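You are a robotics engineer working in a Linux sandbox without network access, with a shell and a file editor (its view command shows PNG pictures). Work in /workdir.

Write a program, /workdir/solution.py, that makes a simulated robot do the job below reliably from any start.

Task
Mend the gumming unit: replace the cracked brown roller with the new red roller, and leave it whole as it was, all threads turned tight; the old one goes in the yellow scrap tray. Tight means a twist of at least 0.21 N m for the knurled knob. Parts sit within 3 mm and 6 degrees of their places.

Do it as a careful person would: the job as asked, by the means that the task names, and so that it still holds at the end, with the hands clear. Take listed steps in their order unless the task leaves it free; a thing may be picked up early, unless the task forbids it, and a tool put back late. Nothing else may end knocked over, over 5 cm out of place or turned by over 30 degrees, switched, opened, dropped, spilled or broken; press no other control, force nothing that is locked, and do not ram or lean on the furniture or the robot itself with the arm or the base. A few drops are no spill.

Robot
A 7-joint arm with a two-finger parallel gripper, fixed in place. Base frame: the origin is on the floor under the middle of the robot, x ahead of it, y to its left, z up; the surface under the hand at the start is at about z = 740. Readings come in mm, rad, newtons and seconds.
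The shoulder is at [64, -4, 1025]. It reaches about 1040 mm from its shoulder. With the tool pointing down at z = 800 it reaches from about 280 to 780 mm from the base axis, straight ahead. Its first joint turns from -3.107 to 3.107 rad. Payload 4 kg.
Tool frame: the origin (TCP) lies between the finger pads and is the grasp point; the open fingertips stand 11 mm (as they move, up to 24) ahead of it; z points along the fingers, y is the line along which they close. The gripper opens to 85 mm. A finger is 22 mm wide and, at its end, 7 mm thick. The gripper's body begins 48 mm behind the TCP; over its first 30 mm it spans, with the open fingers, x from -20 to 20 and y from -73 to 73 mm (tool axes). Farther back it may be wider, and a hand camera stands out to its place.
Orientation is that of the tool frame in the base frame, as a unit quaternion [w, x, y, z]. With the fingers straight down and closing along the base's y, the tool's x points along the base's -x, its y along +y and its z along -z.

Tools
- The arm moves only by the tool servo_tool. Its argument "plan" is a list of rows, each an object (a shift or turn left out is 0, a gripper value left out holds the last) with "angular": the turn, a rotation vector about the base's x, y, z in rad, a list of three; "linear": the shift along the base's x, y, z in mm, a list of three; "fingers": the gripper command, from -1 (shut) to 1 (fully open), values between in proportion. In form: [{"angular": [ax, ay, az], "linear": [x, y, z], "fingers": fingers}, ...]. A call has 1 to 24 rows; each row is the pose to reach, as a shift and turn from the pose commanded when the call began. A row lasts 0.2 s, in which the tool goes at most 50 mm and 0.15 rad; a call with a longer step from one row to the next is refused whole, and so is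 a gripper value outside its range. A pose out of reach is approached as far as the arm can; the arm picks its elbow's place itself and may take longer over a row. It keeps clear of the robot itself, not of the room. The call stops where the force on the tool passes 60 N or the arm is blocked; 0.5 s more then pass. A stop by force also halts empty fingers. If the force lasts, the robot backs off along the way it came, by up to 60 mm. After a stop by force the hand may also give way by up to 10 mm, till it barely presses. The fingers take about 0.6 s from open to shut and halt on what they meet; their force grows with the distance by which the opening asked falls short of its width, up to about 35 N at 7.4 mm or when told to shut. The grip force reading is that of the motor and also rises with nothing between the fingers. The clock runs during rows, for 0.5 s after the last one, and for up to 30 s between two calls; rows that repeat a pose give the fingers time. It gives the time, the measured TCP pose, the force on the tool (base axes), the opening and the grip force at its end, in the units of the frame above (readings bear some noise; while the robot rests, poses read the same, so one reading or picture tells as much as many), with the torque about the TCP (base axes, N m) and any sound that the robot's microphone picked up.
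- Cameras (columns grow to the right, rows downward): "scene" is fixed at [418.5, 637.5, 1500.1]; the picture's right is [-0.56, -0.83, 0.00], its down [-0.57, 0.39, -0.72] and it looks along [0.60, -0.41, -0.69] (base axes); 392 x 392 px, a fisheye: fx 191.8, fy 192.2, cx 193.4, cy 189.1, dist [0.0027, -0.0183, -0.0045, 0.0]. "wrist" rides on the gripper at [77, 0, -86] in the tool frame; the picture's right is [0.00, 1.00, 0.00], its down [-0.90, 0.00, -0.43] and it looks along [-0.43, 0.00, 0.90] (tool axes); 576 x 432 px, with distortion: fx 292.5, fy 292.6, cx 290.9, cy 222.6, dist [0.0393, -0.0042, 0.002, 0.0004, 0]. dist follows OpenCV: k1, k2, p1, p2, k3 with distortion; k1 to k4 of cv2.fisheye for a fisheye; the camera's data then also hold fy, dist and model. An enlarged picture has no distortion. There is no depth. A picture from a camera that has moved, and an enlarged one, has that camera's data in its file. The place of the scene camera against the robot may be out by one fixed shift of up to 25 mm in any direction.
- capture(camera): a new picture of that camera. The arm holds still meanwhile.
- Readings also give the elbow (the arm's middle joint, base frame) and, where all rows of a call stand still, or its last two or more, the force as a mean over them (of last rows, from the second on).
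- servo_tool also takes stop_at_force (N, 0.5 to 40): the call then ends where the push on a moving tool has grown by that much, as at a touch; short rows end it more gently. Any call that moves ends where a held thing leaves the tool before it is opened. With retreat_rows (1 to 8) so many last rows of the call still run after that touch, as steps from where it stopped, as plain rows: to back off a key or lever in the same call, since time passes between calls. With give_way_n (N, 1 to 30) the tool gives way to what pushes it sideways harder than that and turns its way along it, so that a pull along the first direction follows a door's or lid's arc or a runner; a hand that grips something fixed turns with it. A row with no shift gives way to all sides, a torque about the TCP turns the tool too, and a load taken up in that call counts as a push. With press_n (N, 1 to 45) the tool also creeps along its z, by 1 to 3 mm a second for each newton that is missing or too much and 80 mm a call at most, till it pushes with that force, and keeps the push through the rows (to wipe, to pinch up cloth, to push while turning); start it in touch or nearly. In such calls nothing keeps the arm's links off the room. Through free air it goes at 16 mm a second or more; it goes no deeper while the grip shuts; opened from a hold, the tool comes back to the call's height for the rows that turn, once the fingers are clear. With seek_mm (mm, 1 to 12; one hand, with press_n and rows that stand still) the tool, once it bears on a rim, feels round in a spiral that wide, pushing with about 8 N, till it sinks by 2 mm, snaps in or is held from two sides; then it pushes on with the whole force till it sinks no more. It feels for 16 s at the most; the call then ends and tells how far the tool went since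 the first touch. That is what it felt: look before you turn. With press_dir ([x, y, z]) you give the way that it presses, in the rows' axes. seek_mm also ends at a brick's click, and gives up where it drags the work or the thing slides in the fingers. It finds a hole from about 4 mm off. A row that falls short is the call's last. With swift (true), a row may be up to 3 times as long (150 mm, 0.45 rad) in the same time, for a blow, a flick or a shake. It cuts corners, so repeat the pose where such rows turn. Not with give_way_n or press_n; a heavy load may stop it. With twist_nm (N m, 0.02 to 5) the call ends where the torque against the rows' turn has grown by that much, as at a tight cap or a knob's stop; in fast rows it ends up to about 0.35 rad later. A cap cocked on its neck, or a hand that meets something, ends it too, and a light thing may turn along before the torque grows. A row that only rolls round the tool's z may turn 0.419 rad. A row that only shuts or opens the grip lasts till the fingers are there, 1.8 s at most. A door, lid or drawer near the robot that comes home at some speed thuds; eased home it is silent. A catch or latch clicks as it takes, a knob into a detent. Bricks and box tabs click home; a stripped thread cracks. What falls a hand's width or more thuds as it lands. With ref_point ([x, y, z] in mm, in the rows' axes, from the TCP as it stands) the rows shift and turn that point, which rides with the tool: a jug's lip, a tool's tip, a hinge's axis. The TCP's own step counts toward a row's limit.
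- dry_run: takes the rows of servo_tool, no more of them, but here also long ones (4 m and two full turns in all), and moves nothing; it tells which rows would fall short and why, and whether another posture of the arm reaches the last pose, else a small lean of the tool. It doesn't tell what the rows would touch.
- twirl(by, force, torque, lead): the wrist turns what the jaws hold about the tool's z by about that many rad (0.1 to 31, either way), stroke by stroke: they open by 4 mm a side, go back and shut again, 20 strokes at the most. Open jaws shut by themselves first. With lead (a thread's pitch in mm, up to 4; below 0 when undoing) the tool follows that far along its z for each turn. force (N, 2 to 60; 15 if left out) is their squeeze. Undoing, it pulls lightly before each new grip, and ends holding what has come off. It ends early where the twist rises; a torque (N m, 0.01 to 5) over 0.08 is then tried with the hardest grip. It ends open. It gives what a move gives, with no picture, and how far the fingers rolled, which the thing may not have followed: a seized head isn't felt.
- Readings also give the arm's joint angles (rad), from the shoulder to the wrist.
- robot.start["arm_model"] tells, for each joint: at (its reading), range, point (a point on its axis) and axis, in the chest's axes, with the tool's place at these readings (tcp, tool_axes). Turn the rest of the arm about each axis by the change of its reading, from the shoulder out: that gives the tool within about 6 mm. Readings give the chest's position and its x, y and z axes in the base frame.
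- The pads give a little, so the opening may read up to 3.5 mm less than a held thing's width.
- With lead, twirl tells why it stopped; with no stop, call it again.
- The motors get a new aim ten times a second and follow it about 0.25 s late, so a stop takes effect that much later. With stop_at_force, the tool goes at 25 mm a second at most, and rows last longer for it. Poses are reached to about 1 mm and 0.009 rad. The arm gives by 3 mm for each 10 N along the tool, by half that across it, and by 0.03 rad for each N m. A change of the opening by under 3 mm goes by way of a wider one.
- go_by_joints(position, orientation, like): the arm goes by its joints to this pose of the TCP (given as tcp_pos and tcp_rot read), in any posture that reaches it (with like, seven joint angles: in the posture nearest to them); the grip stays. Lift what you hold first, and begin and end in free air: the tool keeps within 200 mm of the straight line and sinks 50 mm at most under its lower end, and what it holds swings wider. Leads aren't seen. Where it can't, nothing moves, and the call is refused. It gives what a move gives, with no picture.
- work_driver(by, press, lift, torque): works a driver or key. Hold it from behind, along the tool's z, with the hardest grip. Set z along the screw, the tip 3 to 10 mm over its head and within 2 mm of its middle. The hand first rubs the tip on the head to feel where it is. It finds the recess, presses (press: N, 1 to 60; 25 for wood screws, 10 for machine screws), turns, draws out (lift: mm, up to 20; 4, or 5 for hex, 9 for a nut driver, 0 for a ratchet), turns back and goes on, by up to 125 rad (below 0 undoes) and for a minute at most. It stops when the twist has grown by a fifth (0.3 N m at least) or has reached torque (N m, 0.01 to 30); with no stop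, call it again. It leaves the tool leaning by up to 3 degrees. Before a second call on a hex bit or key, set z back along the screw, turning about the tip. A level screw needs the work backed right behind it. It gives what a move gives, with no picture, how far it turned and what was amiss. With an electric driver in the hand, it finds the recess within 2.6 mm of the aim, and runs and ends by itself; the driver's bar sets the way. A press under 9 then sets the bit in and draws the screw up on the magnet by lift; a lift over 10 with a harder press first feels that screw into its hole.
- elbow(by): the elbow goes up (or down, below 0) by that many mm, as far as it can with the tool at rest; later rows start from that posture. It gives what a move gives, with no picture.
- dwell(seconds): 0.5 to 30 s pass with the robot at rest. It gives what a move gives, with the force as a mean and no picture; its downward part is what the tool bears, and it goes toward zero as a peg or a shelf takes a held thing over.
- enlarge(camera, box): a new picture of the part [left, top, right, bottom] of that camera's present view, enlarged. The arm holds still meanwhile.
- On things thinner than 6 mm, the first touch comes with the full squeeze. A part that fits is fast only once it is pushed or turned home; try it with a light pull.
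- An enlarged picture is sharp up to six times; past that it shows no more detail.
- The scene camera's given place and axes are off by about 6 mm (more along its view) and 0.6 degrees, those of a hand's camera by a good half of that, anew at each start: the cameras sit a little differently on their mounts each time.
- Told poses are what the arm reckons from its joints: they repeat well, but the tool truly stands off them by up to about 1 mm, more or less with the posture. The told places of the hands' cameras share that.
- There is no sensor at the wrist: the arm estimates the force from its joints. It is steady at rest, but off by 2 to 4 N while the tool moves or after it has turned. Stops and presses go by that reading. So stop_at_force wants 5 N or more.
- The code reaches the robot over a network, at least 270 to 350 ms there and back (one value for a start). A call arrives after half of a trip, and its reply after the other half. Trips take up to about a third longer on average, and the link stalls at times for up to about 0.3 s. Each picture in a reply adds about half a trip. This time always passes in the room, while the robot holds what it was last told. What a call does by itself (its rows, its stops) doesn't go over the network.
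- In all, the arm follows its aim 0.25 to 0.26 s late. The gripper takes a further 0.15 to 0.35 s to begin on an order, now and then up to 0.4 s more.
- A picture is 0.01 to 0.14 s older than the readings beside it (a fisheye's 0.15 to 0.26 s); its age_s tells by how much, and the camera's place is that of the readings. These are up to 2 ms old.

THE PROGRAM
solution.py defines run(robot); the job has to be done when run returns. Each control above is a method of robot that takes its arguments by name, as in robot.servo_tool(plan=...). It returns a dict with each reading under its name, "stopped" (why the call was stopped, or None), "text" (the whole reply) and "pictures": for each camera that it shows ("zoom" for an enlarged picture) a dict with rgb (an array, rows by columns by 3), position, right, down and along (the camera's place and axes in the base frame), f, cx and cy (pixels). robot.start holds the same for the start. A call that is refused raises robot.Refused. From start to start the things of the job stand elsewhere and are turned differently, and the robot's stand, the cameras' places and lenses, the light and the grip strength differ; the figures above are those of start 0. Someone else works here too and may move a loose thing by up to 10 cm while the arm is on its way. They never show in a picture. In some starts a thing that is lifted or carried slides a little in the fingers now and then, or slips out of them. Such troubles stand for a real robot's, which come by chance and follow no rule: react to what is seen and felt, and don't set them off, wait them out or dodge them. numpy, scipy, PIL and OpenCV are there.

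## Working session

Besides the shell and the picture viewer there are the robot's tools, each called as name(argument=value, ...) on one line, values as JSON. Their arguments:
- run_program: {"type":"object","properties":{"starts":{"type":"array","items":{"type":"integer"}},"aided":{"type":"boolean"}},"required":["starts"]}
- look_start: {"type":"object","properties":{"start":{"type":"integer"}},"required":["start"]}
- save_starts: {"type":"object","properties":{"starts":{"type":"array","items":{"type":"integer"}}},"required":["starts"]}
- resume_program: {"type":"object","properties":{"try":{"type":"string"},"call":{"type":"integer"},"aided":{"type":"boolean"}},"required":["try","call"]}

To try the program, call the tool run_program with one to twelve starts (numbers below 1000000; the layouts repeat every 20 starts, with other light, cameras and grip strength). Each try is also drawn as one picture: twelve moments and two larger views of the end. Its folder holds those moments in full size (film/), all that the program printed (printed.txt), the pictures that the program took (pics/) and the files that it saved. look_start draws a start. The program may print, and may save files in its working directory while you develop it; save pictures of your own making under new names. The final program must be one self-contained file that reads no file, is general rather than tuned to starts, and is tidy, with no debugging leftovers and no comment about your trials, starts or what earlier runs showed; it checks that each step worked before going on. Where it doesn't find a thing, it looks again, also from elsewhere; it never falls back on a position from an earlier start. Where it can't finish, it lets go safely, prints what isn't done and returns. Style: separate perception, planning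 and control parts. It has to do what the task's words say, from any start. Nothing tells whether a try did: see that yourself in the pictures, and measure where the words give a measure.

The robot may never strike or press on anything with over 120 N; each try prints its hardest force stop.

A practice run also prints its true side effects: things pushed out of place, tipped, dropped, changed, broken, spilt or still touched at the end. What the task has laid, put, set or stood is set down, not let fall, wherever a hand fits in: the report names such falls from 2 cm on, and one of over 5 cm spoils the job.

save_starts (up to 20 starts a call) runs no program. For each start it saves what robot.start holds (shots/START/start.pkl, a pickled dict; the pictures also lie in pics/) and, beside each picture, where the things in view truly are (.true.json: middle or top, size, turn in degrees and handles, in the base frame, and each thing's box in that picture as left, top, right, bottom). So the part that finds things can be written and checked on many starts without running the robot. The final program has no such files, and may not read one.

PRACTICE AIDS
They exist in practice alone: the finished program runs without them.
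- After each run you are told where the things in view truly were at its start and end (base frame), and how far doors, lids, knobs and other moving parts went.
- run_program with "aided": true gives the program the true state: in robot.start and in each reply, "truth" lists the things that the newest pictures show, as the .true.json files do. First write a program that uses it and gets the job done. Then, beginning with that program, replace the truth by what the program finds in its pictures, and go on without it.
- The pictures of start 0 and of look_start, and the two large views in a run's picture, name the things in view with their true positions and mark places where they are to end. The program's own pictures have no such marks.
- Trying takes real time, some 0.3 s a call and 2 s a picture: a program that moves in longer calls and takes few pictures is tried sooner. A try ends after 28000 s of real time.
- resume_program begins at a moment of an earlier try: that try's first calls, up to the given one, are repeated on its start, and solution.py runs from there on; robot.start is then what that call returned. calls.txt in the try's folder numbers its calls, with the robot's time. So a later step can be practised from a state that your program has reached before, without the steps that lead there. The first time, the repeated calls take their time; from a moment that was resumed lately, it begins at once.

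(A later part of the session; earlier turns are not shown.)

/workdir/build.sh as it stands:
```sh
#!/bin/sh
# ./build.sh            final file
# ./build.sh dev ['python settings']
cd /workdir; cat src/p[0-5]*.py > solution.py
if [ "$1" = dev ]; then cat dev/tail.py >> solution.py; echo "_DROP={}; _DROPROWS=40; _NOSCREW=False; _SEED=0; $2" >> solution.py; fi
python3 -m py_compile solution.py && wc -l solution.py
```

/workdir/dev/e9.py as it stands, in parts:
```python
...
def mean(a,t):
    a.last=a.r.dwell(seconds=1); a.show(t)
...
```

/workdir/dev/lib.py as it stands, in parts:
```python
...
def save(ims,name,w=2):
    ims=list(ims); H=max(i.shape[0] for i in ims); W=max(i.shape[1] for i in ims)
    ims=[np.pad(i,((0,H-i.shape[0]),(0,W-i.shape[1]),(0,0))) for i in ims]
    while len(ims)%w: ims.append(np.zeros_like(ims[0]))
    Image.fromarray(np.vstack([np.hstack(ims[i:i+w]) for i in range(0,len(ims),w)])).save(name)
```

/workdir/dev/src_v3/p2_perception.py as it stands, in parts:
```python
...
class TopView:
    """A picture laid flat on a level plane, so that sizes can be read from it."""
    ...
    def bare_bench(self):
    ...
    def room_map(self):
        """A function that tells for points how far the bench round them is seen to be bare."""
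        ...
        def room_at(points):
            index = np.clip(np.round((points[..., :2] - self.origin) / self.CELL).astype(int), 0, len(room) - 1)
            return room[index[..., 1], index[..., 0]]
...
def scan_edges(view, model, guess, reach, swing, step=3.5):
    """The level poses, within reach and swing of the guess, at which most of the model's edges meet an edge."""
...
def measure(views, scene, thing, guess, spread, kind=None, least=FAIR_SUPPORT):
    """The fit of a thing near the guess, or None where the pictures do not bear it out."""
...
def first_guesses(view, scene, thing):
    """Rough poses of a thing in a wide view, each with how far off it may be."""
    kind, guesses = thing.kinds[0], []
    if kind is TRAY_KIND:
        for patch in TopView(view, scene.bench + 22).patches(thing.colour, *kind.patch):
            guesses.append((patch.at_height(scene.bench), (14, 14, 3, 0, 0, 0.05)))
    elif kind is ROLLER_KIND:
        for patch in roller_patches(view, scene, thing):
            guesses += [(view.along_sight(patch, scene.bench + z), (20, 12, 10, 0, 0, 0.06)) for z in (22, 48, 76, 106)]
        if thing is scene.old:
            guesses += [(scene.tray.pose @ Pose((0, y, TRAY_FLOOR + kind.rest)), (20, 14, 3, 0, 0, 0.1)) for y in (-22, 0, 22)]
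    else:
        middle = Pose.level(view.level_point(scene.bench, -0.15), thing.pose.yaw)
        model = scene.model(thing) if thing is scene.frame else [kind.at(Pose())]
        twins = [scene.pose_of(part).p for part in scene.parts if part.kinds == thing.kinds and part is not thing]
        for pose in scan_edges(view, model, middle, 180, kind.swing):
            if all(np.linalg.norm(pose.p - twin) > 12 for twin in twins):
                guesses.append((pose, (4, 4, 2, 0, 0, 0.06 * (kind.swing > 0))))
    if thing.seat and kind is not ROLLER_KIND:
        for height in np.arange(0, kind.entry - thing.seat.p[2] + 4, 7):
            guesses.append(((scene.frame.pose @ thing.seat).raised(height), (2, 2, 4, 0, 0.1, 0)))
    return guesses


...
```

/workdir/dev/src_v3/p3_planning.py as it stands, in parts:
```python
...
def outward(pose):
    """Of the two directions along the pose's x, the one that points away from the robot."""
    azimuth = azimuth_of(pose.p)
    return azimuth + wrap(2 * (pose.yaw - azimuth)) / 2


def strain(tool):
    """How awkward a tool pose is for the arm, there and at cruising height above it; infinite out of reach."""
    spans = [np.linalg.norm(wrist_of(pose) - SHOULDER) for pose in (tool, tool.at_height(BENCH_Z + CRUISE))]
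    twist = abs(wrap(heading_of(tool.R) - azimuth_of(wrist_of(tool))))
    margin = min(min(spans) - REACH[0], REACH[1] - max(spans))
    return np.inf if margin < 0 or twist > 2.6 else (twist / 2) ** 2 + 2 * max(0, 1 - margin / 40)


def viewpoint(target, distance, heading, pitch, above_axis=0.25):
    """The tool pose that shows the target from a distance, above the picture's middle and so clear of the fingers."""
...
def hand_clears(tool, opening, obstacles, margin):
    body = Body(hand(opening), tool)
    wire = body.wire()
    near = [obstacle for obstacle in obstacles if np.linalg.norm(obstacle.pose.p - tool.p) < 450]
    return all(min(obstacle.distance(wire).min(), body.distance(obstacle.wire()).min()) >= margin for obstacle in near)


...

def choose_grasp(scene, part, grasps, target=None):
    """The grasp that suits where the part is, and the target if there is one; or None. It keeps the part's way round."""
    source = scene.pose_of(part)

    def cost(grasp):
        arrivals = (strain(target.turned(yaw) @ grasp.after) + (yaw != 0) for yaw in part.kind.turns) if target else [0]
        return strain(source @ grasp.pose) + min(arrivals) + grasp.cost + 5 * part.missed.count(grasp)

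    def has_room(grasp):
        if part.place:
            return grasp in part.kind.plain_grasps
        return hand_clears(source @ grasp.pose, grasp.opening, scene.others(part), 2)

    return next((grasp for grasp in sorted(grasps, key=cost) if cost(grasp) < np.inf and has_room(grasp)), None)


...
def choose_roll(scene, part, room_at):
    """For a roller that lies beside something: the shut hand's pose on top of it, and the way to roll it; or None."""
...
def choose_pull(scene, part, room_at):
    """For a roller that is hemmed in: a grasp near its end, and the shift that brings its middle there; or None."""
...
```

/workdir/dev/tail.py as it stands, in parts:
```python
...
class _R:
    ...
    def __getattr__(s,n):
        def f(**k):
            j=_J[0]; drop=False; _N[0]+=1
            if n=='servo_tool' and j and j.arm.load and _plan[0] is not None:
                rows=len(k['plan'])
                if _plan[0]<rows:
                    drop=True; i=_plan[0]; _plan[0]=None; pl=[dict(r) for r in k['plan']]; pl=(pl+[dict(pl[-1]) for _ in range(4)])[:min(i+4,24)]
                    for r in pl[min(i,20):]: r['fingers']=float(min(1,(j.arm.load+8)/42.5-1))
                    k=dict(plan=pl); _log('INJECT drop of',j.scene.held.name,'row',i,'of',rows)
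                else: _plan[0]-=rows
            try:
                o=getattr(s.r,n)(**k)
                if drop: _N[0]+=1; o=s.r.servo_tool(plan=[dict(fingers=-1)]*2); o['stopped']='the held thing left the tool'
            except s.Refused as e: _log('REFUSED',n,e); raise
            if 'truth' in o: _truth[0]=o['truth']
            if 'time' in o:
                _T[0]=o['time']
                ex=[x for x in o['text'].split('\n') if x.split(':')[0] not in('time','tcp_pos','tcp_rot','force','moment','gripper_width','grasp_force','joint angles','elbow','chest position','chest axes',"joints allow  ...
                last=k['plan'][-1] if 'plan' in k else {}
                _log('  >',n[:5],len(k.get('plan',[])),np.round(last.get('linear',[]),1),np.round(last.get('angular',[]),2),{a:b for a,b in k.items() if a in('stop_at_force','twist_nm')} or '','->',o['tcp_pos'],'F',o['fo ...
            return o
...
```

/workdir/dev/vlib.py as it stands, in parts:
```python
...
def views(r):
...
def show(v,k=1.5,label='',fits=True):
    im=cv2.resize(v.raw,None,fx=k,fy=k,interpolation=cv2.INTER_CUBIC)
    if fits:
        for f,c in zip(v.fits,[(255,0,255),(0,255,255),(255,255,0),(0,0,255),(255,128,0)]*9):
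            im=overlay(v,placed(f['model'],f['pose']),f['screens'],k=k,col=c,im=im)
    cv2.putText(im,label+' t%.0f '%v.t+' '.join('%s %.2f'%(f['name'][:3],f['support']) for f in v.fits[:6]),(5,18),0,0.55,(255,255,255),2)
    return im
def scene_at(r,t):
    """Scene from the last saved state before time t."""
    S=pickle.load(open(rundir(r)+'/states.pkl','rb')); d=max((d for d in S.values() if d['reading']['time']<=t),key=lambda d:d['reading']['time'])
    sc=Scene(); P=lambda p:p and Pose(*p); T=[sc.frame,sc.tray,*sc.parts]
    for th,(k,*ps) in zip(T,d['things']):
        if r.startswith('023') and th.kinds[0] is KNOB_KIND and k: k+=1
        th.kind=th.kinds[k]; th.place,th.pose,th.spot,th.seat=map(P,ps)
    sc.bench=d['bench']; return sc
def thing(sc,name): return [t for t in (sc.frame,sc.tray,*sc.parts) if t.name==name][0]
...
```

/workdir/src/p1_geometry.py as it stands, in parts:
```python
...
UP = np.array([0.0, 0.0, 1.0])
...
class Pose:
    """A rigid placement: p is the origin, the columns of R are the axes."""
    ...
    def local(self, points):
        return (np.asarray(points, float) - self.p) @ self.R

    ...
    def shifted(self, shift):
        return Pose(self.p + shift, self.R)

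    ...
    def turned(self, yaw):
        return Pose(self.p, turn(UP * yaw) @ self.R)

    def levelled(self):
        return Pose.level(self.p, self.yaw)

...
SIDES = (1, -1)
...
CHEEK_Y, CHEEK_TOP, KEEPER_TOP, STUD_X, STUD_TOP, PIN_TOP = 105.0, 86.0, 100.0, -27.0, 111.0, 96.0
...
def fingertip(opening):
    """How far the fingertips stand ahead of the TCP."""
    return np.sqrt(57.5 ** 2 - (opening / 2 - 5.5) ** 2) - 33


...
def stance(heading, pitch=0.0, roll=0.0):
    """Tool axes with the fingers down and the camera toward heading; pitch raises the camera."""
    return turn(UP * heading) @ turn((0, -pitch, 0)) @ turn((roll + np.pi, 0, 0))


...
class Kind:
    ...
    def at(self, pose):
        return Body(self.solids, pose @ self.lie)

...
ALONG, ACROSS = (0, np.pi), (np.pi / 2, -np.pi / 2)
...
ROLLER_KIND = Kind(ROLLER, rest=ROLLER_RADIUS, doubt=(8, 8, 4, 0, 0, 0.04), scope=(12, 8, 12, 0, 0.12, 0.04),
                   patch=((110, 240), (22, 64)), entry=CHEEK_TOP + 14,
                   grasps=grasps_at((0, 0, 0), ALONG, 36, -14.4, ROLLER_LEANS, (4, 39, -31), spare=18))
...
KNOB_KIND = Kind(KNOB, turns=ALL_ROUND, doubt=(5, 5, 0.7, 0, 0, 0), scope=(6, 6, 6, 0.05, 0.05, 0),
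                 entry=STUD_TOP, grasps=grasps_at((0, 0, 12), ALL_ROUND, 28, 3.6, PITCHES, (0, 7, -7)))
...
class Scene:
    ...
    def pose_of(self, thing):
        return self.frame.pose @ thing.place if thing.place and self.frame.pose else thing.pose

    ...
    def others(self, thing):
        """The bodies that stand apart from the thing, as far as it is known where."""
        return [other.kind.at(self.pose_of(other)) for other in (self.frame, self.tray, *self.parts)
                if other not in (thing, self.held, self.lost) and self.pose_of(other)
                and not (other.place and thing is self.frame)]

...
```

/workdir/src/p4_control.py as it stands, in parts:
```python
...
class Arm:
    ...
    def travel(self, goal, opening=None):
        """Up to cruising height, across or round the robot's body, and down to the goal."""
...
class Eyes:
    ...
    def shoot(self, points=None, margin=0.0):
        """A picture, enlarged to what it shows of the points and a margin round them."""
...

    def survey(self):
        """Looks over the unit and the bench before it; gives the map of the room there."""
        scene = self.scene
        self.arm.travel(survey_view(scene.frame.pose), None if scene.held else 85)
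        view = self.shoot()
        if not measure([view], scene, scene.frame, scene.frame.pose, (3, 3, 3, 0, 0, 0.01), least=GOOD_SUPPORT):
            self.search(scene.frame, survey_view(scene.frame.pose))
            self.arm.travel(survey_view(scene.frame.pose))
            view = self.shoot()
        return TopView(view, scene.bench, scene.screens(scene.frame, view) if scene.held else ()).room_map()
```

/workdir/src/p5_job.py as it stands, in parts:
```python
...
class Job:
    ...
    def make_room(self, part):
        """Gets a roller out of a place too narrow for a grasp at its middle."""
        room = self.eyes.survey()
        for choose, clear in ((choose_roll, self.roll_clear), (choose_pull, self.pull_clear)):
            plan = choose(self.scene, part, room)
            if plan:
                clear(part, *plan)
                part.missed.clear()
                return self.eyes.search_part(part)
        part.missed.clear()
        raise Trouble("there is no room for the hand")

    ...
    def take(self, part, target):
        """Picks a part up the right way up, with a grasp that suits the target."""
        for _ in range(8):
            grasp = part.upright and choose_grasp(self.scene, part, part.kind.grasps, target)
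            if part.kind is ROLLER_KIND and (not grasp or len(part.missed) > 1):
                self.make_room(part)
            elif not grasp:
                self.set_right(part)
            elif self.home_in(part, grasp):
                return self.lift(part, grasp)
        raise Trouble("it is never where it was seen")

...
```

```bash
cd /workdir && grep -n "INJECT\|SEARCH\|INSPECTED\|TROUBLE\|STATE" runs/025_start31/log.txt | tail -32 | cut -c1-220; grep -n "INJECT\|SEARCH\|INSPECTED\|TROUBLE\|STATE\|MAKE_ROOM\|TAKE\|LIFT" runs/025_start38/log.txt | cut -c1-220 | sed -n 1,200p | grep -B14 -A14 MAKE_ROOM
```

```text
1114:1129.5 INSPECTED False left knob kind 0  False true ([628.0, -33.0, 854.0], 36.0, 90) v123
1144:1145.9 INSPECTED False left knob kind 0  False true ([628.0, -33.0, 854.0], 36.0, 90) v125
1179:1164.1 INSPECTED False left knob kind 0  False true ([628.0, -33.0, 854.0], 36.0, 90) v128
1217:1183.1 INSPECTED False left knob kind 0  False true ([628.0, -33.0, 854.0], 36.0, 90) v131
1256:1199.6 INSPECTED False left knob kind 0  False true ([603.0, -245.0, 855.0], 54.0, 0) v134
1286:1214.7 INSPECTED False left knob kind 0  False true ([603.0, -245.0, 855.0], 54.0, 0) v136
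1323:1234.7 INSPECTED False left knob kind 0  False true ([628.0, -33.0, 854.0], 36.0, 90) v139
1353:1251.6 INSPECTED False left knob kind 0  False true ([628.0, -33.0, 854.0], 36.0, 90) v141
1393:1270.4 INSPECTED False left knob kind 0  False true ([603.0, -245.0, 855.0], 54.0, 0) v144
1423:1285.4 INSPECTED False left knob kind 0  False true ([603.0, -245.0, 855.0], 54.0, 0) v146
1454:1302.9 INSPECTED False left knob kind 0  False true ([628.0, -33.0, 854.0], 36.0, 90) v148
1497:1325.0 INSPECTED False left knob kind 0  False true ([603.0, -245.0, 855.0], 54.0, 0) v151
1555:1355.0 INSPECTED False left knob kind 0  False true ([628.0, -33.0, 854.0], 36.0, 90) v155
1556:1355.0 TROUBLE in search the left knob is nowhere to be seen
1557:1355.0 TROUBLE in recover the left knob is nowhere to be seen
1559:1355.0 STATE 539
1561:1362.9 SEARCH frame
1565:1369.3 SEARCH left knob
1601:1382.2 INSPECTED False left knob kind 0  False true ([628.0, -33.0, 854.0], 36.0, 90) v159
1631:1399.1 INSPECTED False left knob kind 0  False true ([628.0, -33.0, 854.0], 36.0, 90) v161
1661:1413.5 INSPECTED False left knob kind 0  False true ([628.0, -33.0, 854.0], 36.0, 90) v163
1696:1431.6 INSPECTED False left knob kind 0  False true ([628.0, -33.0, 854.0], 36.0, 90) v166
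1726:1448.7 INSPECTED False left knob kind 0  False true ([628.0, -33.0, 854.0], 36.0, 90) v168
1774:1471.8 INSPECTED False left knob kind 0  False true ([603.0, -245.0, 855.0], 54.0, 0) v172
1818:1497.0 INSPECTED False left knob kind 0  False true ([603.0, -245.0, 855.0], 54.0, 0) v176
1861:1517.7 INSPECTED False left knob kind 0  False true ([603.0, -245.0, 855.0], 54.0, 0) v179
1891:1533.9 INSPECTED False left knob kind 0  False true ([603.0, -245.0, 855.0], 54.0, 0) v181
1921:1550.3 INSPECTED False left knob kind 0  False true ([603.0, -245.0, 855.0], 54.0, 0) v183
1977:1582.6 INSPECTED False left knob kind 0  False true ([628.0, -33.0, 854.0], 36.0, 90) v187
1978:1582.6 TROUBLE in search the left knob is nowhere to be seen
1979:1582.6 TROUBLE in recover the left knob is nowhere to be seen
1981:1582.6 STATE 606
426: 689.9 SEARCH frame
429: 692.4 SEARCH red roller
440: 705.5 INSPECTED True red roller kind 0  (array([ 503.21, -312.94,  758.02]), 1, np.float64(0.0)) true ([503.0, -313.0, 758.0], -179.0, 101) v64
441: 705.5 TAKE red roller
447: 714.9 LIFT red roller
453: 723.6 TROUBLE in lift the fingers met something on the way down
454: 723.6 TROUBLE in take the fingers met something on the way down
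456: 723.6 STATE 290
459: 727.1 TAKE red roller
465: 732.4 LIFT red roller
472: 743.0 TROUBLE in lift the fingers met something on the way down
473: 743.0 TROUBLE in take the fingers met something on the way down
475: 743.0 STATE 303
478: 746.5 TAKE red roller
479: 746.5 MAKE_ROOM red roller
483: 749.2 TROUBLE in make_room there is no room for the hand
484: 749.2 TROUBLE in take there is no room for the hand
486: 749.2 STATE 307
488: 751.7 TAKE red roller
494: 758.0 LIFT red roller
525: 801.1 STATE 333
526: 801.1 TAKE blue roller
532: 808.0 LIFT blue roller
537: 815.9 INJECT drop of blue roller row 1 of 5
539: 819.9 TROUBLE in lift it slipped out of the fingers
540: 819.9 TROUBLE in take it slipped out of the fingers
542: 819.9 STATE 344
543: 819.9 SEARCH frame
546: 823.1 SEARCH blue roller
```

```bash
cd /workdir && sed -n 441,500p runs/025_start38/log.txt | cut -c1-240; cat > dev/t19.py <<'E'
from vlib import *
r='025_start38'; V=views(r); sc=scene_at(r,747); part=thing(sc,'red roller')
vs=[v for v in V if 690<v.t<760]
print([(V.index(v),round(v.t)) for v in vs])
v=[v for v in V if 746<v.t<750][-1]
tv=TopView(v,sc.bench); room=tv.room_map()
print(choose_roll(sc,part,room),choose_pull(sc,part,room))
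pose=part.pose.levelled(); top=pose.p+UP*(18+fingertip(0))
for h in ACROSS:
    tool=Pose(top,stance(pose.yaw+h)); print(strain(tool),hand_clears(tool,0,sc.others(part),2))
for side in SIDES:
    print(room(pose([(x, side * 65, 0) for x in range(-100, 101, 25)])))
im=tv.rgb.astype(np.uint8).copy(); im[~tv.bare_bench()]//=3
save([show(w,1.2,fits=False) for w in (vs[1],vs[3],vs[4],v)]+[im],'o.png',2)
E
cd dev && python3 t19.py
```

```text
 705.5 TAKE red roller
 711.2   > servo 17 [  10.5   72.3 -125.6] [-0.25 -0.23  1.72]  -> [503.8, -312.4, 905.6] F [0.4, 1.2, 0.1] Mz -0.01 w 53.8 j3/7 -1.056 0.143 
 711.2   fit v66 ROLLER up1 sup 0.85 at [ 503.37 -312.88  757.57] yaw 0.022 d [ 0.17  0.05 -0.45] r[0. 0. 0.] 
 713.0   > servo 1 [ 0.2 -0.1 -0.2] [-0. -0. -0.]  -> [503.8, -312.4, 905.7] F [0.5, 1.2, 0.0] Mz -0.01 w 53.8 j3/7 -1.056 0.143 
 714.9   > servo 5 [  0.   0. -92.] [0. 0. 0.]  -> [504.2, -312.6, 813.3] F [0.8, 0.3, -0.5] Mz -0.07 w 53.8 j3/7 -0.904 0.049 
 714.9   fit v67 ROLLER up1 sup 0.78 at [ 503.4 -312.8  757.7] yaw 0.022 d [0.03 0.08 0.13] r[0. 0. 0.] 
 714.9 LIFT red roller
 716.5   > servo 1 [-0. -0.  0.] [-0. -0. -0.]  -> [504.3, -312.7, 813.5] F [0.9, 0.4, -0.7] Mz -0.16 w 53.8 j3/7 -0.904 0.049 
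 719.0   > servo 9 [  0.    0.  -44.4] [-0.  0. -0.] {'stop_at_force': 7} -> [504.3, -314.0, 786.0] F [-1.4, 1.1, 0.7] Mz -0.07 w 53.8 j3/7 -0.843 0.026 ['stopped in row 8: TOUCH']
 720.7   > servo 4 [  0.    0.  -17.4] [-0.  0. -0.] {'stop_at_force': 7} -> [504.0, -313.3, 779.6] F [-0.1, -0.8, -0.2] Mz 0.21 w 53.8 j3/7 -0.827 0.021 ['stopped in row 4: TOUCH']
 722.1   > servo 3 [  0.   0. -11.] [-0.  0.  0.] {'stop_at_force': 7} -> [504.3, -313.5, 777.2] F [-0.2, -0.1, 1.8] Mz -0.02 w 53.8 j3/7 -0.82 0.019 ['stopped in row 3: TOUCH']
 723.6   > servo 2 [ 0.   0.  -8.6] [-0.  0.  0.] {'stop_at_force': 7} -> [504.6, -313.5, 777.1] F [-0.3, 1.2, 1.0] Mz -0.02 w 53.8 j3/7 -0.817 0.021 ['stopped in row 2: TOUCH']
 723.6 TROUBLE in lift the fingers met something on the way down
 723.6 TROUBLE in take the fingers met something on the way down
 723.6 RECOVER
 723.6 STATE 290
 725.3   > servo 2 [0. 0. 0.] [0. 0. 0.]  -> [504.0, -313.2, 776.8] F [0.7, 0.0, 0.1] Mz 0.04 w 65.9 j3/7 -0.817 0.021 
 727.1   > servo 5 [  0.    0.  127.9] [0. 0. 0.]  -> [503.8, -312.9, 905.3] F [1.2, 1.4, -1.5] Mz -0.02 w 65.9 j3/7 -1.031 0.159 
 727.1 TAKE red roller
 728.7   > servo 3 [-1.8 -0.   0. ] [ 0.   -0.13 -0.  ]  -> [502.3, -312.8, 904.5] F [-0.3, -0.4, -2.5] Mz -0.03 w 53.8 j3/7 -1.073 0.178 
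 728.7   fit v68 ROLLER up1 sup 0.86 at [ 503.45 -304.14  757.43] yaw 0.022 d [ 0.24  8.66 -0.28] r[ 0.  0. -0.] 
 730.6   > servo 1 [0.  8.7 0.2] [-0.  0. -0.]  -> [502.0, -304.8, 904.9] F [0.0, -0.3, -1.1] Mz 0.03 w 53.8 j3/7 -1.068 0.159 
 732.4   > servo 5 [  0.    0.  -92.1] [-0.  0. -0.]  -> [502.0, -304.0, 812.8] F [1.1, 0.0, -1.4] Mz -0.06 w 53.8 j3/7 -0.855 0.049 
 732.4   fit v69 ROLLER up1 sup 0.85 at [ 503.42 -304.13  757.52] yaw 0.023 d [-0.03  0.01  0.1 ] r[0. 0. 0.] 
 732.4 LIFT red roller
 734.3   > servo 1 [ 0.1 -0.   0. ] [-0.  0.  0.]  -> [502.0, -304.1, 812.9] F [0.9, 0.4, -1.4] Mz -0.08 w 53.8 j3/7 -0.855 0.049 
 736.9   > servo 9 [  0.    0.  -44.1] [0. 0. 0.] {'stop_at_force': 7} -> [502.8, -304.8, 783.0] F [-1.1, -0.3, 0.4] Mz 0.16 w 53.8 j3/7 -0.766 0.017 ['stopped in row 8: TOUCH']
 738.4   > servo 3 [  0.    0.  -14.3] [-0.  0. -0.] {'stop_at_force': 7} -> [502.1, -305.2, 780.4] F [0.3, -0.5, 0.0] Mz -0.04 w 53.8 j3/7 -0.75 0.012 ['stopped in row 3: TOUCH']
 740.0   > servo 3 [  0.    0.  -11.7] [-0.  0. -0.] {'stop_at_force': 7} -> [503.0, -304.6, 777.5] F [-0.3, 0.7, 0.2] Mz 0.0 w 53.8 j3/7 -0.74 0.009 ['stopped in row 3: TOUCH']
 741.4   > servo 2 [ 0.   0.  -8.8] [-0.  0. -0.] {'stop_at_force': 7} -> [501.8, -304.9, 774.2] F [-1.5, 1.0, 1.2] Mz 0.06 w 53.8 j3/7 -0.728 0.007 ['stopped in row 2: TOUCH']
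 743.0   > servo 2 [ 0.   0.  -5.5] [-0.  0. -0.] {'stop_at_force': 7} -> [502.5, -305.2, 773.9] F [-0.1, 1.2, 0.7] Mz -0.09 w 53.8 j3/7 -0.726 0.009 ['stopped in row 2: TOUCH']
 743.0 TROUBLE in lift the fingers met something on the way down
 743.0 TROUBLE in take the fingers met something on the way down
 743.0 RECOVER
 743.0 STATE 303
 744.5   > servo 2 [0. 0. 0.] [0. 0. 0.]  -> [502.4, -303.7, 773.0] F [0.8, -0.3, -0.7] Mz 0.0 w 65.9 j3/7 -0.721 0.003 
 746.5   > servo 5 [  0.    0.  131.1] [ 0.  0. -0.]  -> [502.2, -304.5, 905.0] F [2.6, -1.0, -0.9] Mz -0.01 w 65.9 j3/7 -1.056 0.162 
 746.5 TAKE red roller
 746.5 MAKE_ROOM red roller
 746.5 SURVEY
 749.2   > servo 9 [ 42.2 164.7 250.3] [-0.    0.13 -0.02]  -> [544.1, -139.1, 1154.6] F [1.4, -0.6, -0.5] Mz -0.07 w 84.6 j3/7 -1.189 -0.047 
 749.2   fit v70 FRAME up1 sup 0.85 at [ 629.64 -139.81  741.14] yaw 0.000 d [-0.26 -0.37  0.81] r[ 0.  0. -1.] 
 749.2 TROUBLE in make_room there is no room for the hand
 749.2 TROUBLE in take there is no room for the hand
 749.2 RECOVER
 749.2 STATE 307
 751.7   > servo 2 [0. 0. 0.] [0. 0. 0.]  -> [544.1, -139.3, 1154.4] F [1.5, -0.3, -0.5] Mz -0.04 w 84.6 j3/7 -1.187 -0.047 
 751.7 TAKE red roller
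 754.4   > servo 9 [ -40.3 -164.7 -250. ] [ 0.   -0.    0.02]  -> [504.2, -304.2, 905.0] F [1.9, -0.9, -1.0] Mz -0.08 w 53.8 j3/7 -1.014 0.152 
 754.4   fit v71 ROLLER up1 sup 0.84 at [ 502.94 -295.77  757.53] yaw 0.023 d [-0.29  8.37  0.01] r[0. 0. 0.] 
 756.2   > servo 1 [-0.5  8.4  0. ] [-0. -0.  0.]  -> [503.3, -295.6, 904.6] F [3.0, -0.9, -1.2] Mz 0.09 w 53.8 j3/7 -1.028 0.12 
 758.0   > servo 5 [  0.    0.  -92.5] [ 0. -0. -0.]  -> [503.5, -295.8, 812.0] F [1.5, -0.3, -0.4] Mz -0.01 w 53.8 j3/7 -0.864 0.021 
 758.0   fit v72 ROLLER up1 sup 0.78 at [ 503.06 -296.    757.76] yaw 0.023 d [ 0.12 -0.24  0.23] r[0. 0. 0.] 
 758.0 LIFT red roller
 759.8   > servo 1 [ 0.1 -0.2  0. ] [-0. -0.  0.]  -> [503.5, -295.8, 812.2] F [1.4, -0.2, -0.5] Mz -0.05 w 53.8 j3/7 -0.864 0.021 
 762.5   > servo 9 [  0.    0.  -43.6] [ 0. -0. -0.] {'stop_at_force': 7} -> [503.0, -296.1, 781.1] F [1.1, -0.1, -0.5] Mz -0.06 w 53.8 j3/7 -0.792 -0.01 ['stopped in row 9: TOUCH']
 764.0   > servo 3 [  0.    0.  -12.4] [ 0. -0. -0.] {'stop_at_force': 7} -> [503.6, -296.2, 778.2] F [-0.4, 0.5, -0.1] Mz -0.06 w 53.8 j3/7 -0.785 -0.012 ['stopped in row 3: TOUCH']
 765.6   > servo 2 [ 0.   0.  -9.5] [ 0. -0. -0.] {'stop_at_force': 7} -> [503.3, -296.6, 772.4] F [-0.8, -0.8, 0.4] Mz 0.13 w 53.8 j3/7 -0.763 -0.024 ['stopped in row 2: TOUCH']
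 766.7   > servo 1 [ 0.   0.  -3.7] [ 0. -0. -0.] {'stop_at_force': 7} -> [504.1, -297.8, 771.7] F [-1.6, 0.0, 6.1] Mz -0.07 w 54.2 j3/7 -0.754 -0.033 
 768.5   > servo 2 [0. 0. 0.] [0. 0. 0.]  -> [504.7, -297.4, 772.5] F [0.1, -0.6, 6.3] Mz 0.03 w 35.9 j3/7 -0.763 -0.021 
[(62, 692), (63, 696), (64, 700), (65, 706), (66, 711), (67, 715), (68, 729), (69, 732), (70, 749), (71, 754), (72, 758)]
None None
1.204187375794147 True
0.2241469575089694 True
[20.   24.   14.42  0.    4.   21.54 16.    0.    0.  ]
[ 4.   15.62 31.62 10.77  0.    0.    0.    0.    0.  ]
```

View /workdir/dev/o.png

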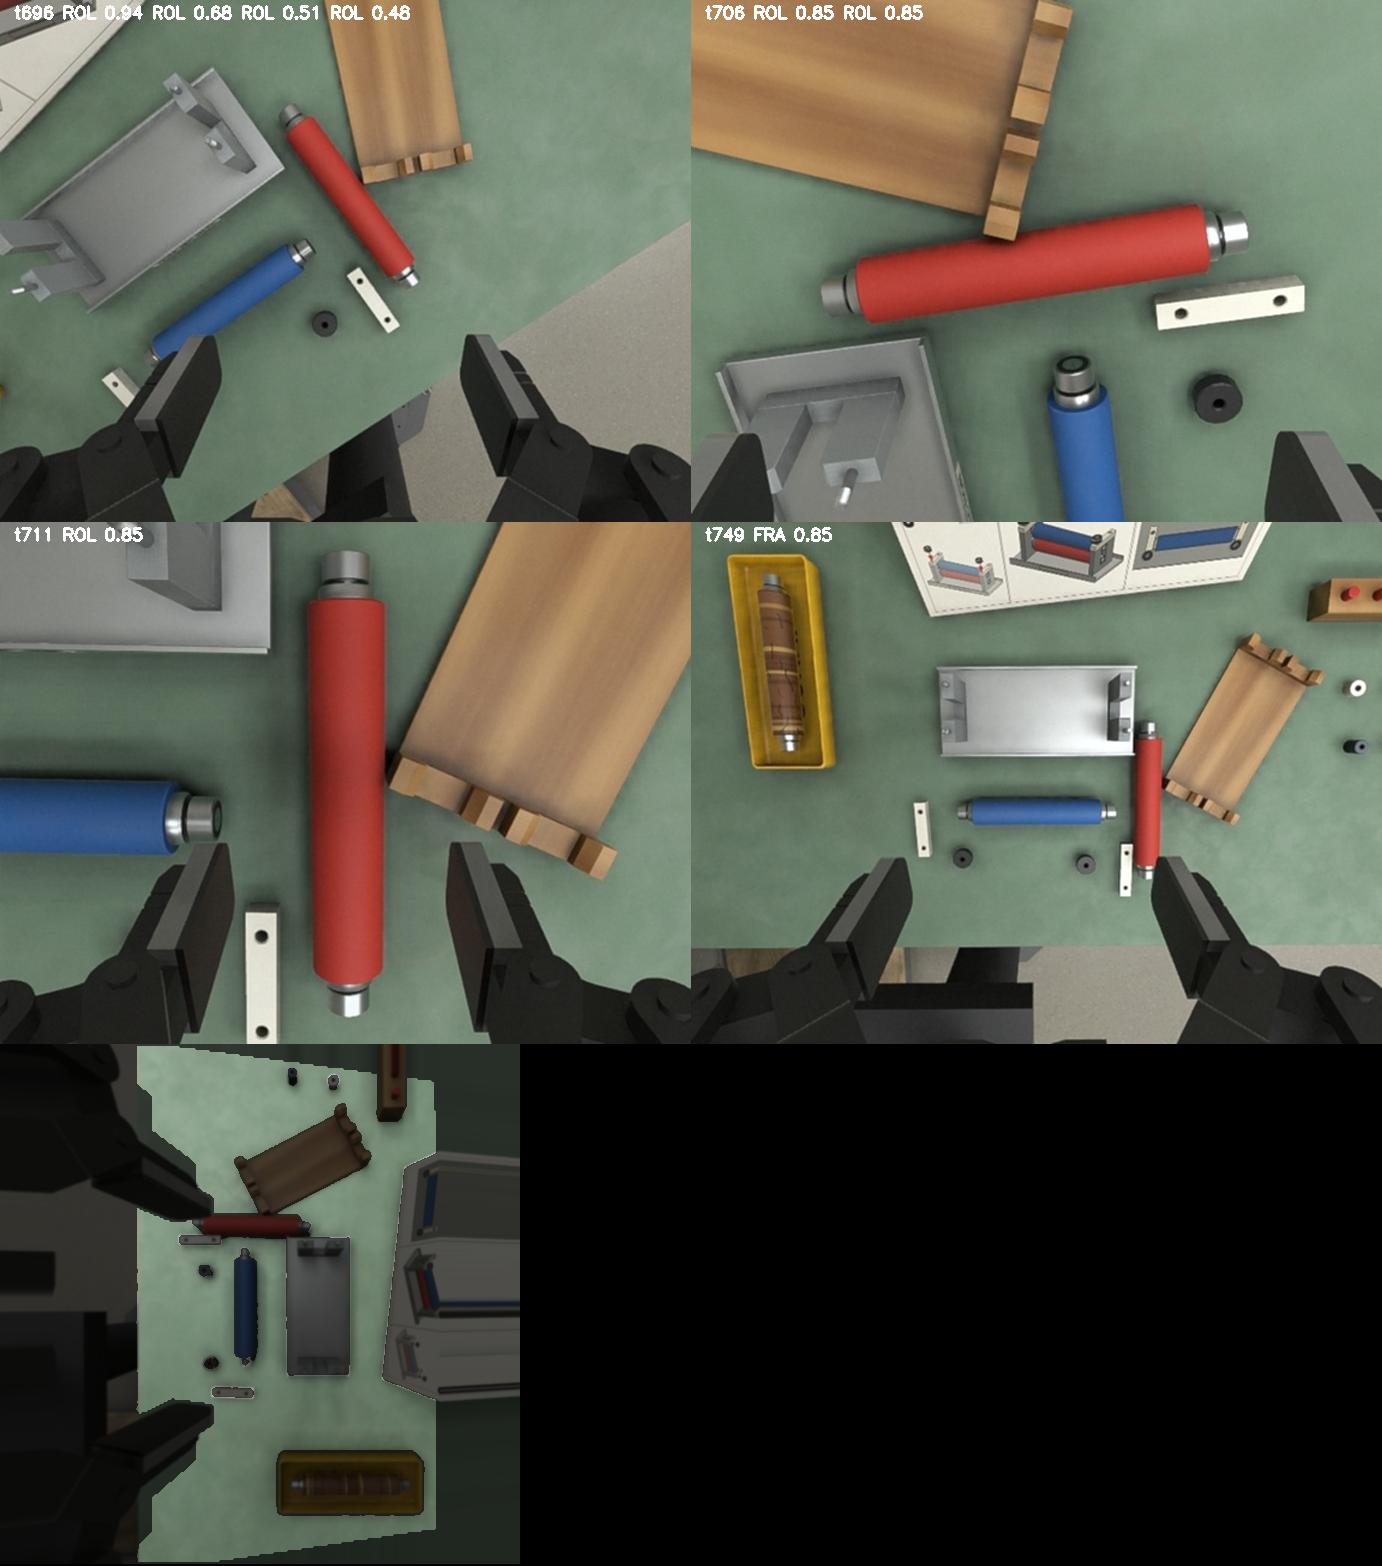

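```bash
cd /workdir && python3 - <<'E'
exec(open('dev/ed.py').read()) if __import__('os').path.exists('dev/ed.py') else None
E
cat > dev/ed.py <<'E'
def sub(f,a,b):
    s=open(f).read(); assert s.count(a)==1,(f,a,s.count(a)); open(f,'w').write(s.replace(a,b))
def cut(f,a,b,new=''):
    s=open(f).read(); i=s.index(a); j=s.index(b,i); open(f,'w').write(s[:i]+new+s[j:])
c='/workdir/src/p4_control.py'; j='/workdir/src/p5_job.py'; g='/workdir/src/p1_geometry.py'; p='/workdir/src/p2_perception.py'; pl='/workdir/src/p3_planning.py'
E
python3 - <<'E'
exec(open('/workdir/dev/ed.py').read())
sub(pl,'''def choose_grasp(scene, part, grasps, target=None):
    """The grasp that suits where the part is, and the target if there is one; or None. It keeps the part's way round."""
    source = scene.pose_of(part)

    def cost(grasp):
        arrivals = (strain(target.turned(yaw) @ grasp.after) + (yaw != 0) for yaw in part.kind.turns) if target else [0]
        return strain(source @ grasp.pose) + min(arrivals) + grasp.cost + 5 * part.missed.count(grasp)
''','''def crowding(tool, opening, room_at):
    """0 where the open fingertips come down on bare bench; else 1, and as much again for the share that does not."""
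    points = [(x, side * (opening / 2 + y), fingertip(opening)) for x in (-11, 0, 11) for y in (0, 8) for side in SIDES]
    covered = room_at(tool(points)) == 0
    return covered.any() + covered.mean()


def choose_grasp(scene, part, grasps, target=None, room_at=None):
    """The grasp that suits where the part is, and the target if there is one; or None. It keeps the part's way round."""
    source = scene.pose_of(part)

    def cost(grasp):
        tool = source @ grasp.pose
        arrivals = (strain(target.turned(yaw) @ grasp.after) + (yaw != 0) for yaw in part.kind.turns) if target else [0]
        doubt = part.missed.count(grasp) + (crowding(tool, grasp.opening, room_at) if room_at else 0)
        return strain(tool) + min(arrivals) + grasp.cost + 5 * doubt
''')
sub(c,'''    def survey(self):''','''    def room_round(self, part):
        """Looks straight down on a loose part; gives the map of the room beside it."""
        self.arm.travel(viewpoint(part.pose.p, 420, outward(part.pose), 0.3, 0.14), 85)
        return TopView(self.shoot(), self.scene.bench).room_map()

    def survey(self):''')
sub(j,'''        room = self.eyes.survey()
        for choose, clear in''','''        room = self.eyes.room_round(part)
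        for choose, clear in''')
sub(j,'''            grasp = part.upright and choose_grasp(self.scene, part, part.kind.grasps, target)
            if part.kind is ROLLER_KIND and (not grasp or len(part.missed) > 1):''','''            room = self.eyes.room_round(part) if part.missed and not part.place else None
            grasp = part.upright and choose_grasp(self.scene, part, part.kind.grasps, target, room)
            if part.kind is ROLLER_KIND and not part.place and (not grasp or len(part.missed) > 1):''')
E
cat > dev/t20.py <<'E'
from vlib import *
r='025_start31'; V=views(r); sc=scene_at(r,1400); part=thing(sc,'left knob'); sc.lost=part; print(sc.frame.pose.p,sc.frame.pose.yaw,part.pose.p)
wide=[v for v in V if 1100<v.t<1600 and abs(v.focal-292)<15 and v.fits and v.fits[0]['name']=='KNOB'][:6]
for v in wide:
    print('view',V.index(v),v.camera.p)
    for z in (CHEEK_TOP,KEEPER_TOP):
        t=time.time(); ps=scan_edges(v,[KNOB_KIND.at(Pose())],sc.frame.pose@Pose((0,105,z)),45,0)
        print('  scan',z,[sc.frame.pose.local(p.p)[:2].round() for p in ps[:5]],'%.1f'%(time.time()-t))
    for x in (-10,10,30):
        for kind in (KNOB_KIND,):
            f=measure([v],sc,part,sc.frame.pose@Pose((x,105,KEEPER_TOP)),(8,5,6,0,0,0),kind,least=0)
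            print('  ',x,f and (sc.frame.pose.local(f.pose.p),round(f.support,2)))
save([show(v,1.5,fits=False) for v in wide[:4]],'o.png',2)
E
cd dev; python3 t20.py
```

```text
[ 630.89 -140.79  740.54] -0.004198941872658596 [603.69 -35.77 740.11]
view 122 [ 600.62  -39.8  1142.99]
  scan 86.0 [array([  0., 106.]), array([-10., 102.]), array([ 28., 113.]), array([ 11., 116.]), array([-42., 116.])] 0.3
  scan 100.0 [array([  1., 102.]), array([ 25., 113.]), array([-42., 116.]), array([ 25., 102.]), array([ 11., 113.])] 0.2
   -10 (array([ -9.78, 106.71,  94.36]), 0.65)
   10 (array([  6.22, 101.7 , 102.43]), 0.77)
   30 (array([ 25.59, 100.3 ,  98.67]), 0.54)
view 127 [ 530.71  -34.69 1262.21]
  scan 86.0 [array([  1., 102.]), array([-38., 109.]), array([-17., 102.]), array([ 29., 102.]), array([22., 85.])] 0.2
  scan 100.0 [array([  0., 106.]), array([-42., 109.]), array([-20., 102.]), array([-20.,  84.]), array([ 25., 113.])] 0.2
   -10 (array([-11.28, 106.22,  98.21]), 0.76)
   10 (array([ 11.14, 103.2 ,  97.53]), 0.63)
   30 (array([ 23.68, 104.06,  91.57]), 0.4)
view 130 [ 613.92  160.1  1192.39]
  scan 86.0 [array([-3., 98.]), array([-28., 137.]), array([ 25., 106.]), array([ -3., 133.]), array([-17., 102.])] 0.2
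  scan 100.0 [array([ -3., 109.]), array([ 25., 116.]), array([-24., 144.]), array([ 18., 144.]), array([ -7., 140.])] 0.2
   -10 (array([ -0.77, 104.02,  91.13]), 0.64)
   10 (array([  8.35, 107.28,  93.43]), 0.65)
   30 (array([31.62, 97.87, 88.7 ]), 0.54)
view 133 [ 586.8  -238.79 1193.41]
  scan 86.0 [array([  0., 113.]), array([-27., 102.]), array([ 25., 102.]), array([25., 74.]), array([-3., 70.])] 0.2
  scan 100.0 [array([25., 92.]), array([-27.,  91.]), array([  1., 102.]), array([25., 67.]), array([-6., 63.])] 0.1
   -10 (array([ -9.46, 102.78,  90.78]), 0.56)
   10 (array([ 13.66, 106.47, 102.67]), 0.5)
   30 (array([ 26.87, 107.75,  85.02]), 0.49)
view 138 [ 567.17   -4.18 1271.52]
  scan 86.0 [array([  1., 102.]), array([ 25., 102.]), array([-24., 109.]), array([-13., 102.]), array([-45., 130.])] 0.1
  scan 100.0 [array([  1., 102.]), array([-13., 102.]), array([-28., 109.]), array([ 25., 106.]), array([ 21., 123.])] 0.2
   -10 (array([-14.09, 101.  , 106.18]), 0.72)
   10 (array([  7.1 , 103.13,  96.41]), 0.72)
   30 (array([ 19.07, 101.27, 115.41]), 0.62)
view 143 [ 461.41 -309.93 1271.63]
  scan 86.0 [array([ 29., 102.]), array([-27., 102.]), array([  4., 113.]), array([-10.,  67.]), array([-38.,  81.])] 0.1
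  scan 100.0 [array([22., 92.]), array([-31.,  91.]), array([  0., 106.]), array([-10.,  60.]), array([-38.,  77.])] 0.1
   -10 (array([ -9.25, 100.81,  98.68]), 0.57)
   10 (array([  4.39,  99.28, 100.32]), 0.66)
   30 (array([ 25.77, 104.91,  87.6 ]), 0.55)
```

View /workdir/dev/o.png

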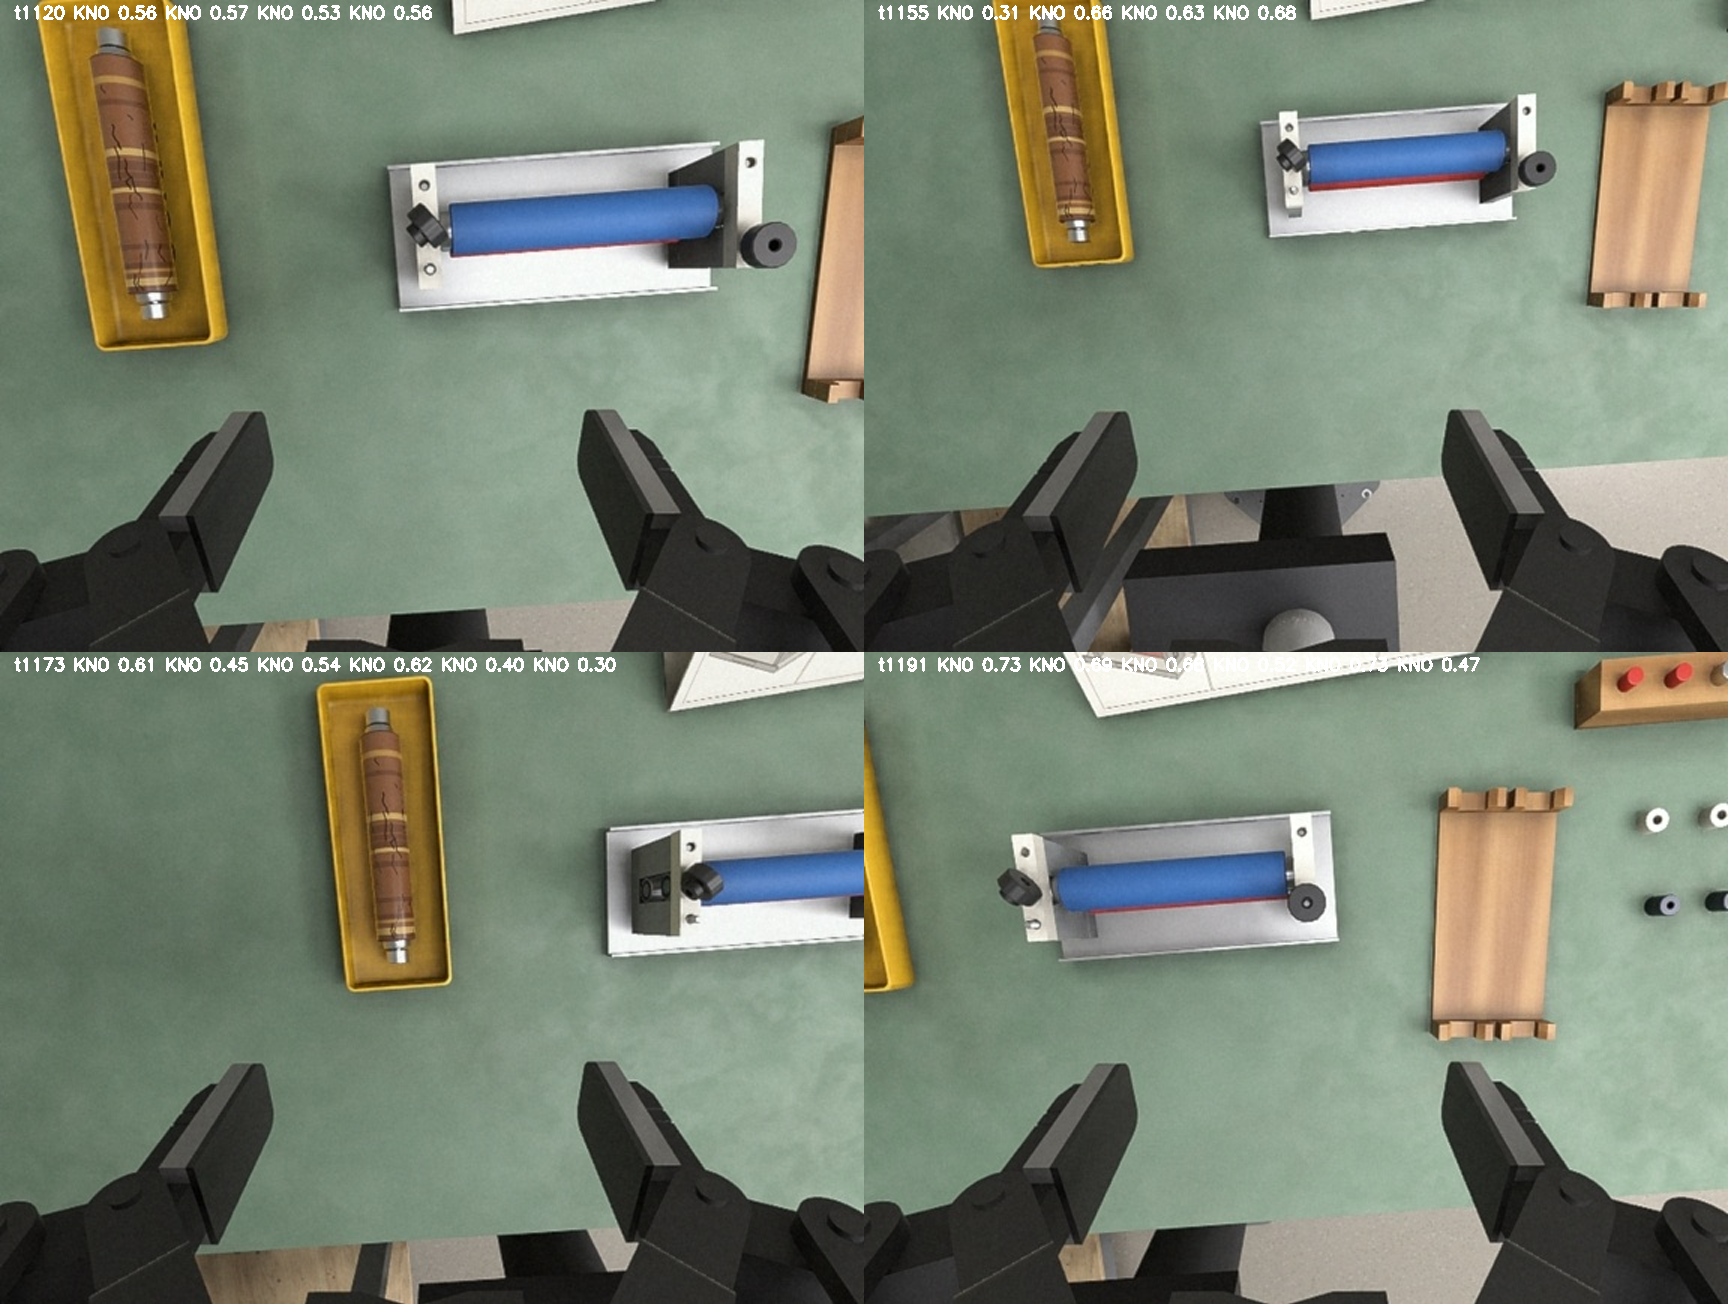

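```bash
cd /workdir && python3 - <<'E'
exec(open('/workdir/dev/ed.py').read())
sub(p,'''        for pose in scan_edges(view, model, middle, 180, kind.swing):
''','''        poses = scan_edges(view, model, middle, 180, kind.swing)
        if kind is KNOB_KIND:
            poses += scan_edges(view, model, scene.frame.pose @ thing.seat.shifted((-STUD_X, 0, 0)), 40, 0)[:1]
        for pose in poses:
''')
E
sed -i "s/_log('  >',n\[:5\]/_log('  >',n[:5],k.get('by',''),k.get('torque','')/" dev/tail.py; ./build.sh dev
```

```text
1807 solution.py
```

run_program(starts=[7,4,13], aided=true)

```text
start 7: the program ran to its end; ended at 1407 s after 342 calls; force stops 0; side effects: none; picture: runs/026_start7/film.png
truly, at the start (base frame, mm): red roller middle [526.0, -358.0, 764.0], turned -65.0 degrees; blue roller middle [530.0, -90.0, 814.0], turned -90.0 degrees; bearing keeper middle [530.0, 15.0, 833.0], turned -90.0 degrees; bearing keeper middle [530.0, -195.0, 833.0], turned -90.0 degrees; knurled knob middle [503.0, 15.0, 849.0], turned -90.0 degrees; knurled knob middle [503.0, -195.0, 849.0], turned -90.0 degrees; cracked brown roller middle [530.0, -90.0, 778.0], turned -90.0 degrees; scrap top [590.0, 250.0, 744.0], turned -90.0 degrees; roller frame middle [530.0, -90.0, 796.0], turned -90.0 degrees; roller leaflet middle [834.0, -33.0, 873.0], turned -88.0 degrees
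truly, at the end (base frame, mm): red roller middle [530.0, -91.0, 778.0], turned -90.0 degrees; blue roller middle [530.0, -91.0, 814.0], turned -90.0 degrees; bearing keeper middle [530.0, 15.0, 833.0], turned -90.0 degrees; bearing keeper middle [530.0, -195.0, 833.0], turned -90.0 degrees; knurled knob middle [503.0, 15.0, 849.0], turned 41.0 degrees; knurled knob middle [503.0, -195.0, 849.0], turned 108.0 degrees; cracked brown roller middle [590.0, 249.0, 762.0], turned -180.0 degrees; scrap top [590.0, 250.0, 744.0], turned -90.0 degrees; yellow scrap tray middle [590.0, 250.0, 755.0], turned -90.0 degrees; roller leaflet middle [834.0, -33.0, 873.0], turned -88.0 degrees; roller frame middle [530.0, -90.0, 796.0], turned -90.0 degrees
The unit is mended.

start 4: the program ran to its end; ended at 1380 s after 317 calls; force stops 0; side effects: none; picture: runs/026_start4/film.png
truly, at the start (base frame, mm): red roller middle [644.0, -346.0, 764.0], turned -25.0 degrees; blue roller middle [580.0, -90.0, 814.0], turned -90.0 degrees; bearing keeper middle [580.0, 15.0, 833.0], turned -90.0 degrees; bearing keeper middle [580.0, -195.0, 833.0], turned -90.0 degrees; knurled knob middle [553.0, 15.0, 849.0], turned -90.0 degrees; knurled knob middle [553.0, -195.0, 849.0], turned -90.0 degrees; cracked brown roller middle [580.0, -90.0, 778.0], turned -90.0 degrees; scrap top [640.0, 250.0, 744.0], turned -90.0 degrees; roller frame middle [580.0, -90.0, 796.0], turned -90.0 degrees
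truly, at the end (base frame, mm): red roller middle [580.0, -90.0, 778.0], turned -90.0 degrees; blue roller middle [580.0, -91.0, 814.0], turned -90.0 degrees; bearing keeper middle [579.0, 15.0, 833.0], turned -90.0 degrees; bearing keeper middle [580.0, -195.0, 833.0], turned -90.0 degrees; knurled knob middle [553.0, 15.0, 849.0], turned 81.0 degrees; knurled knob middle [553.0, -195.0, 849.0], turned 106.0 degrees; cracked brown roller middle [637.0, 249.0, 762.0], turned 180.0 degrees; scrap top [640.0, 250.0, 744.0], turned -90.0 degrees; yellow scrap tray middle [640.0, 250.0, 755.0], turned -90.0 degrees; roller frame middle [580.0, -90.0, 796.0], turned -90.0 degrees; roller leaflet middle [893.0, -63.0, 873.0], turned -83.0 degrees
take off the left knob: it slipped out of the fingers
The unit is mended.

start 13: the program ran to its end; ended at 1389 s after 312 calls; force stops 0; side effects: none; picture: runs/026_start13/film.png
truly, at the start (base frame, mm): red roller middle [731.0, 158.0, 767.0], turned 39.0 degrees; blue roller middle [544.0, 417.0, 814.0], turned -45.0 degrees; bearing keeper middle [470.0, 491.0, 833.0], turned -45.0 degrees; bearing keeper middle [619.0, 343.0, 833.0], turned -45.0 degrees; knurled knob middle [451.0, 472.0, 849.0], turned -45.0 degrees; cracked brown roller middle [544.0, 417.0, 778.0], turned -45.0 degrees; scrap top [346.0, 700.0, 744.0], turned -45.0 degrees; bench scale middle [-283.0, 368.0, 909.0], turned 48.0 degrees
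truly, at the end (base frame, mm): red roller middle [545.0, 416.0, 778.0], turned 135.0 degrees; blue roller middle [545.0, 417.0, 814.0], turned -45.0 degrees; bearing keeper middle [470.0, 491.0, 833.0], turned -45.0 degrees; bearing keeper middle [618.0, 343.0, 833.0], turned -45.0 degrees; knurled knob middle [451.0, 472.0, 849.0], turned 106.0 degrees; cracked brown roller middle [346.0, 699.0, 762.0], turned -135.0 degrees; scrap top [346.0, 700.0, 744.0], turned -45.0 degrees; yellow scrap tray middle [346.0, 700.0, 755.0], turned -45.0 degrees; roller frame middle [544.0, 417.0, 796.0], turned -45.0 degrees
The unit is mended.
```

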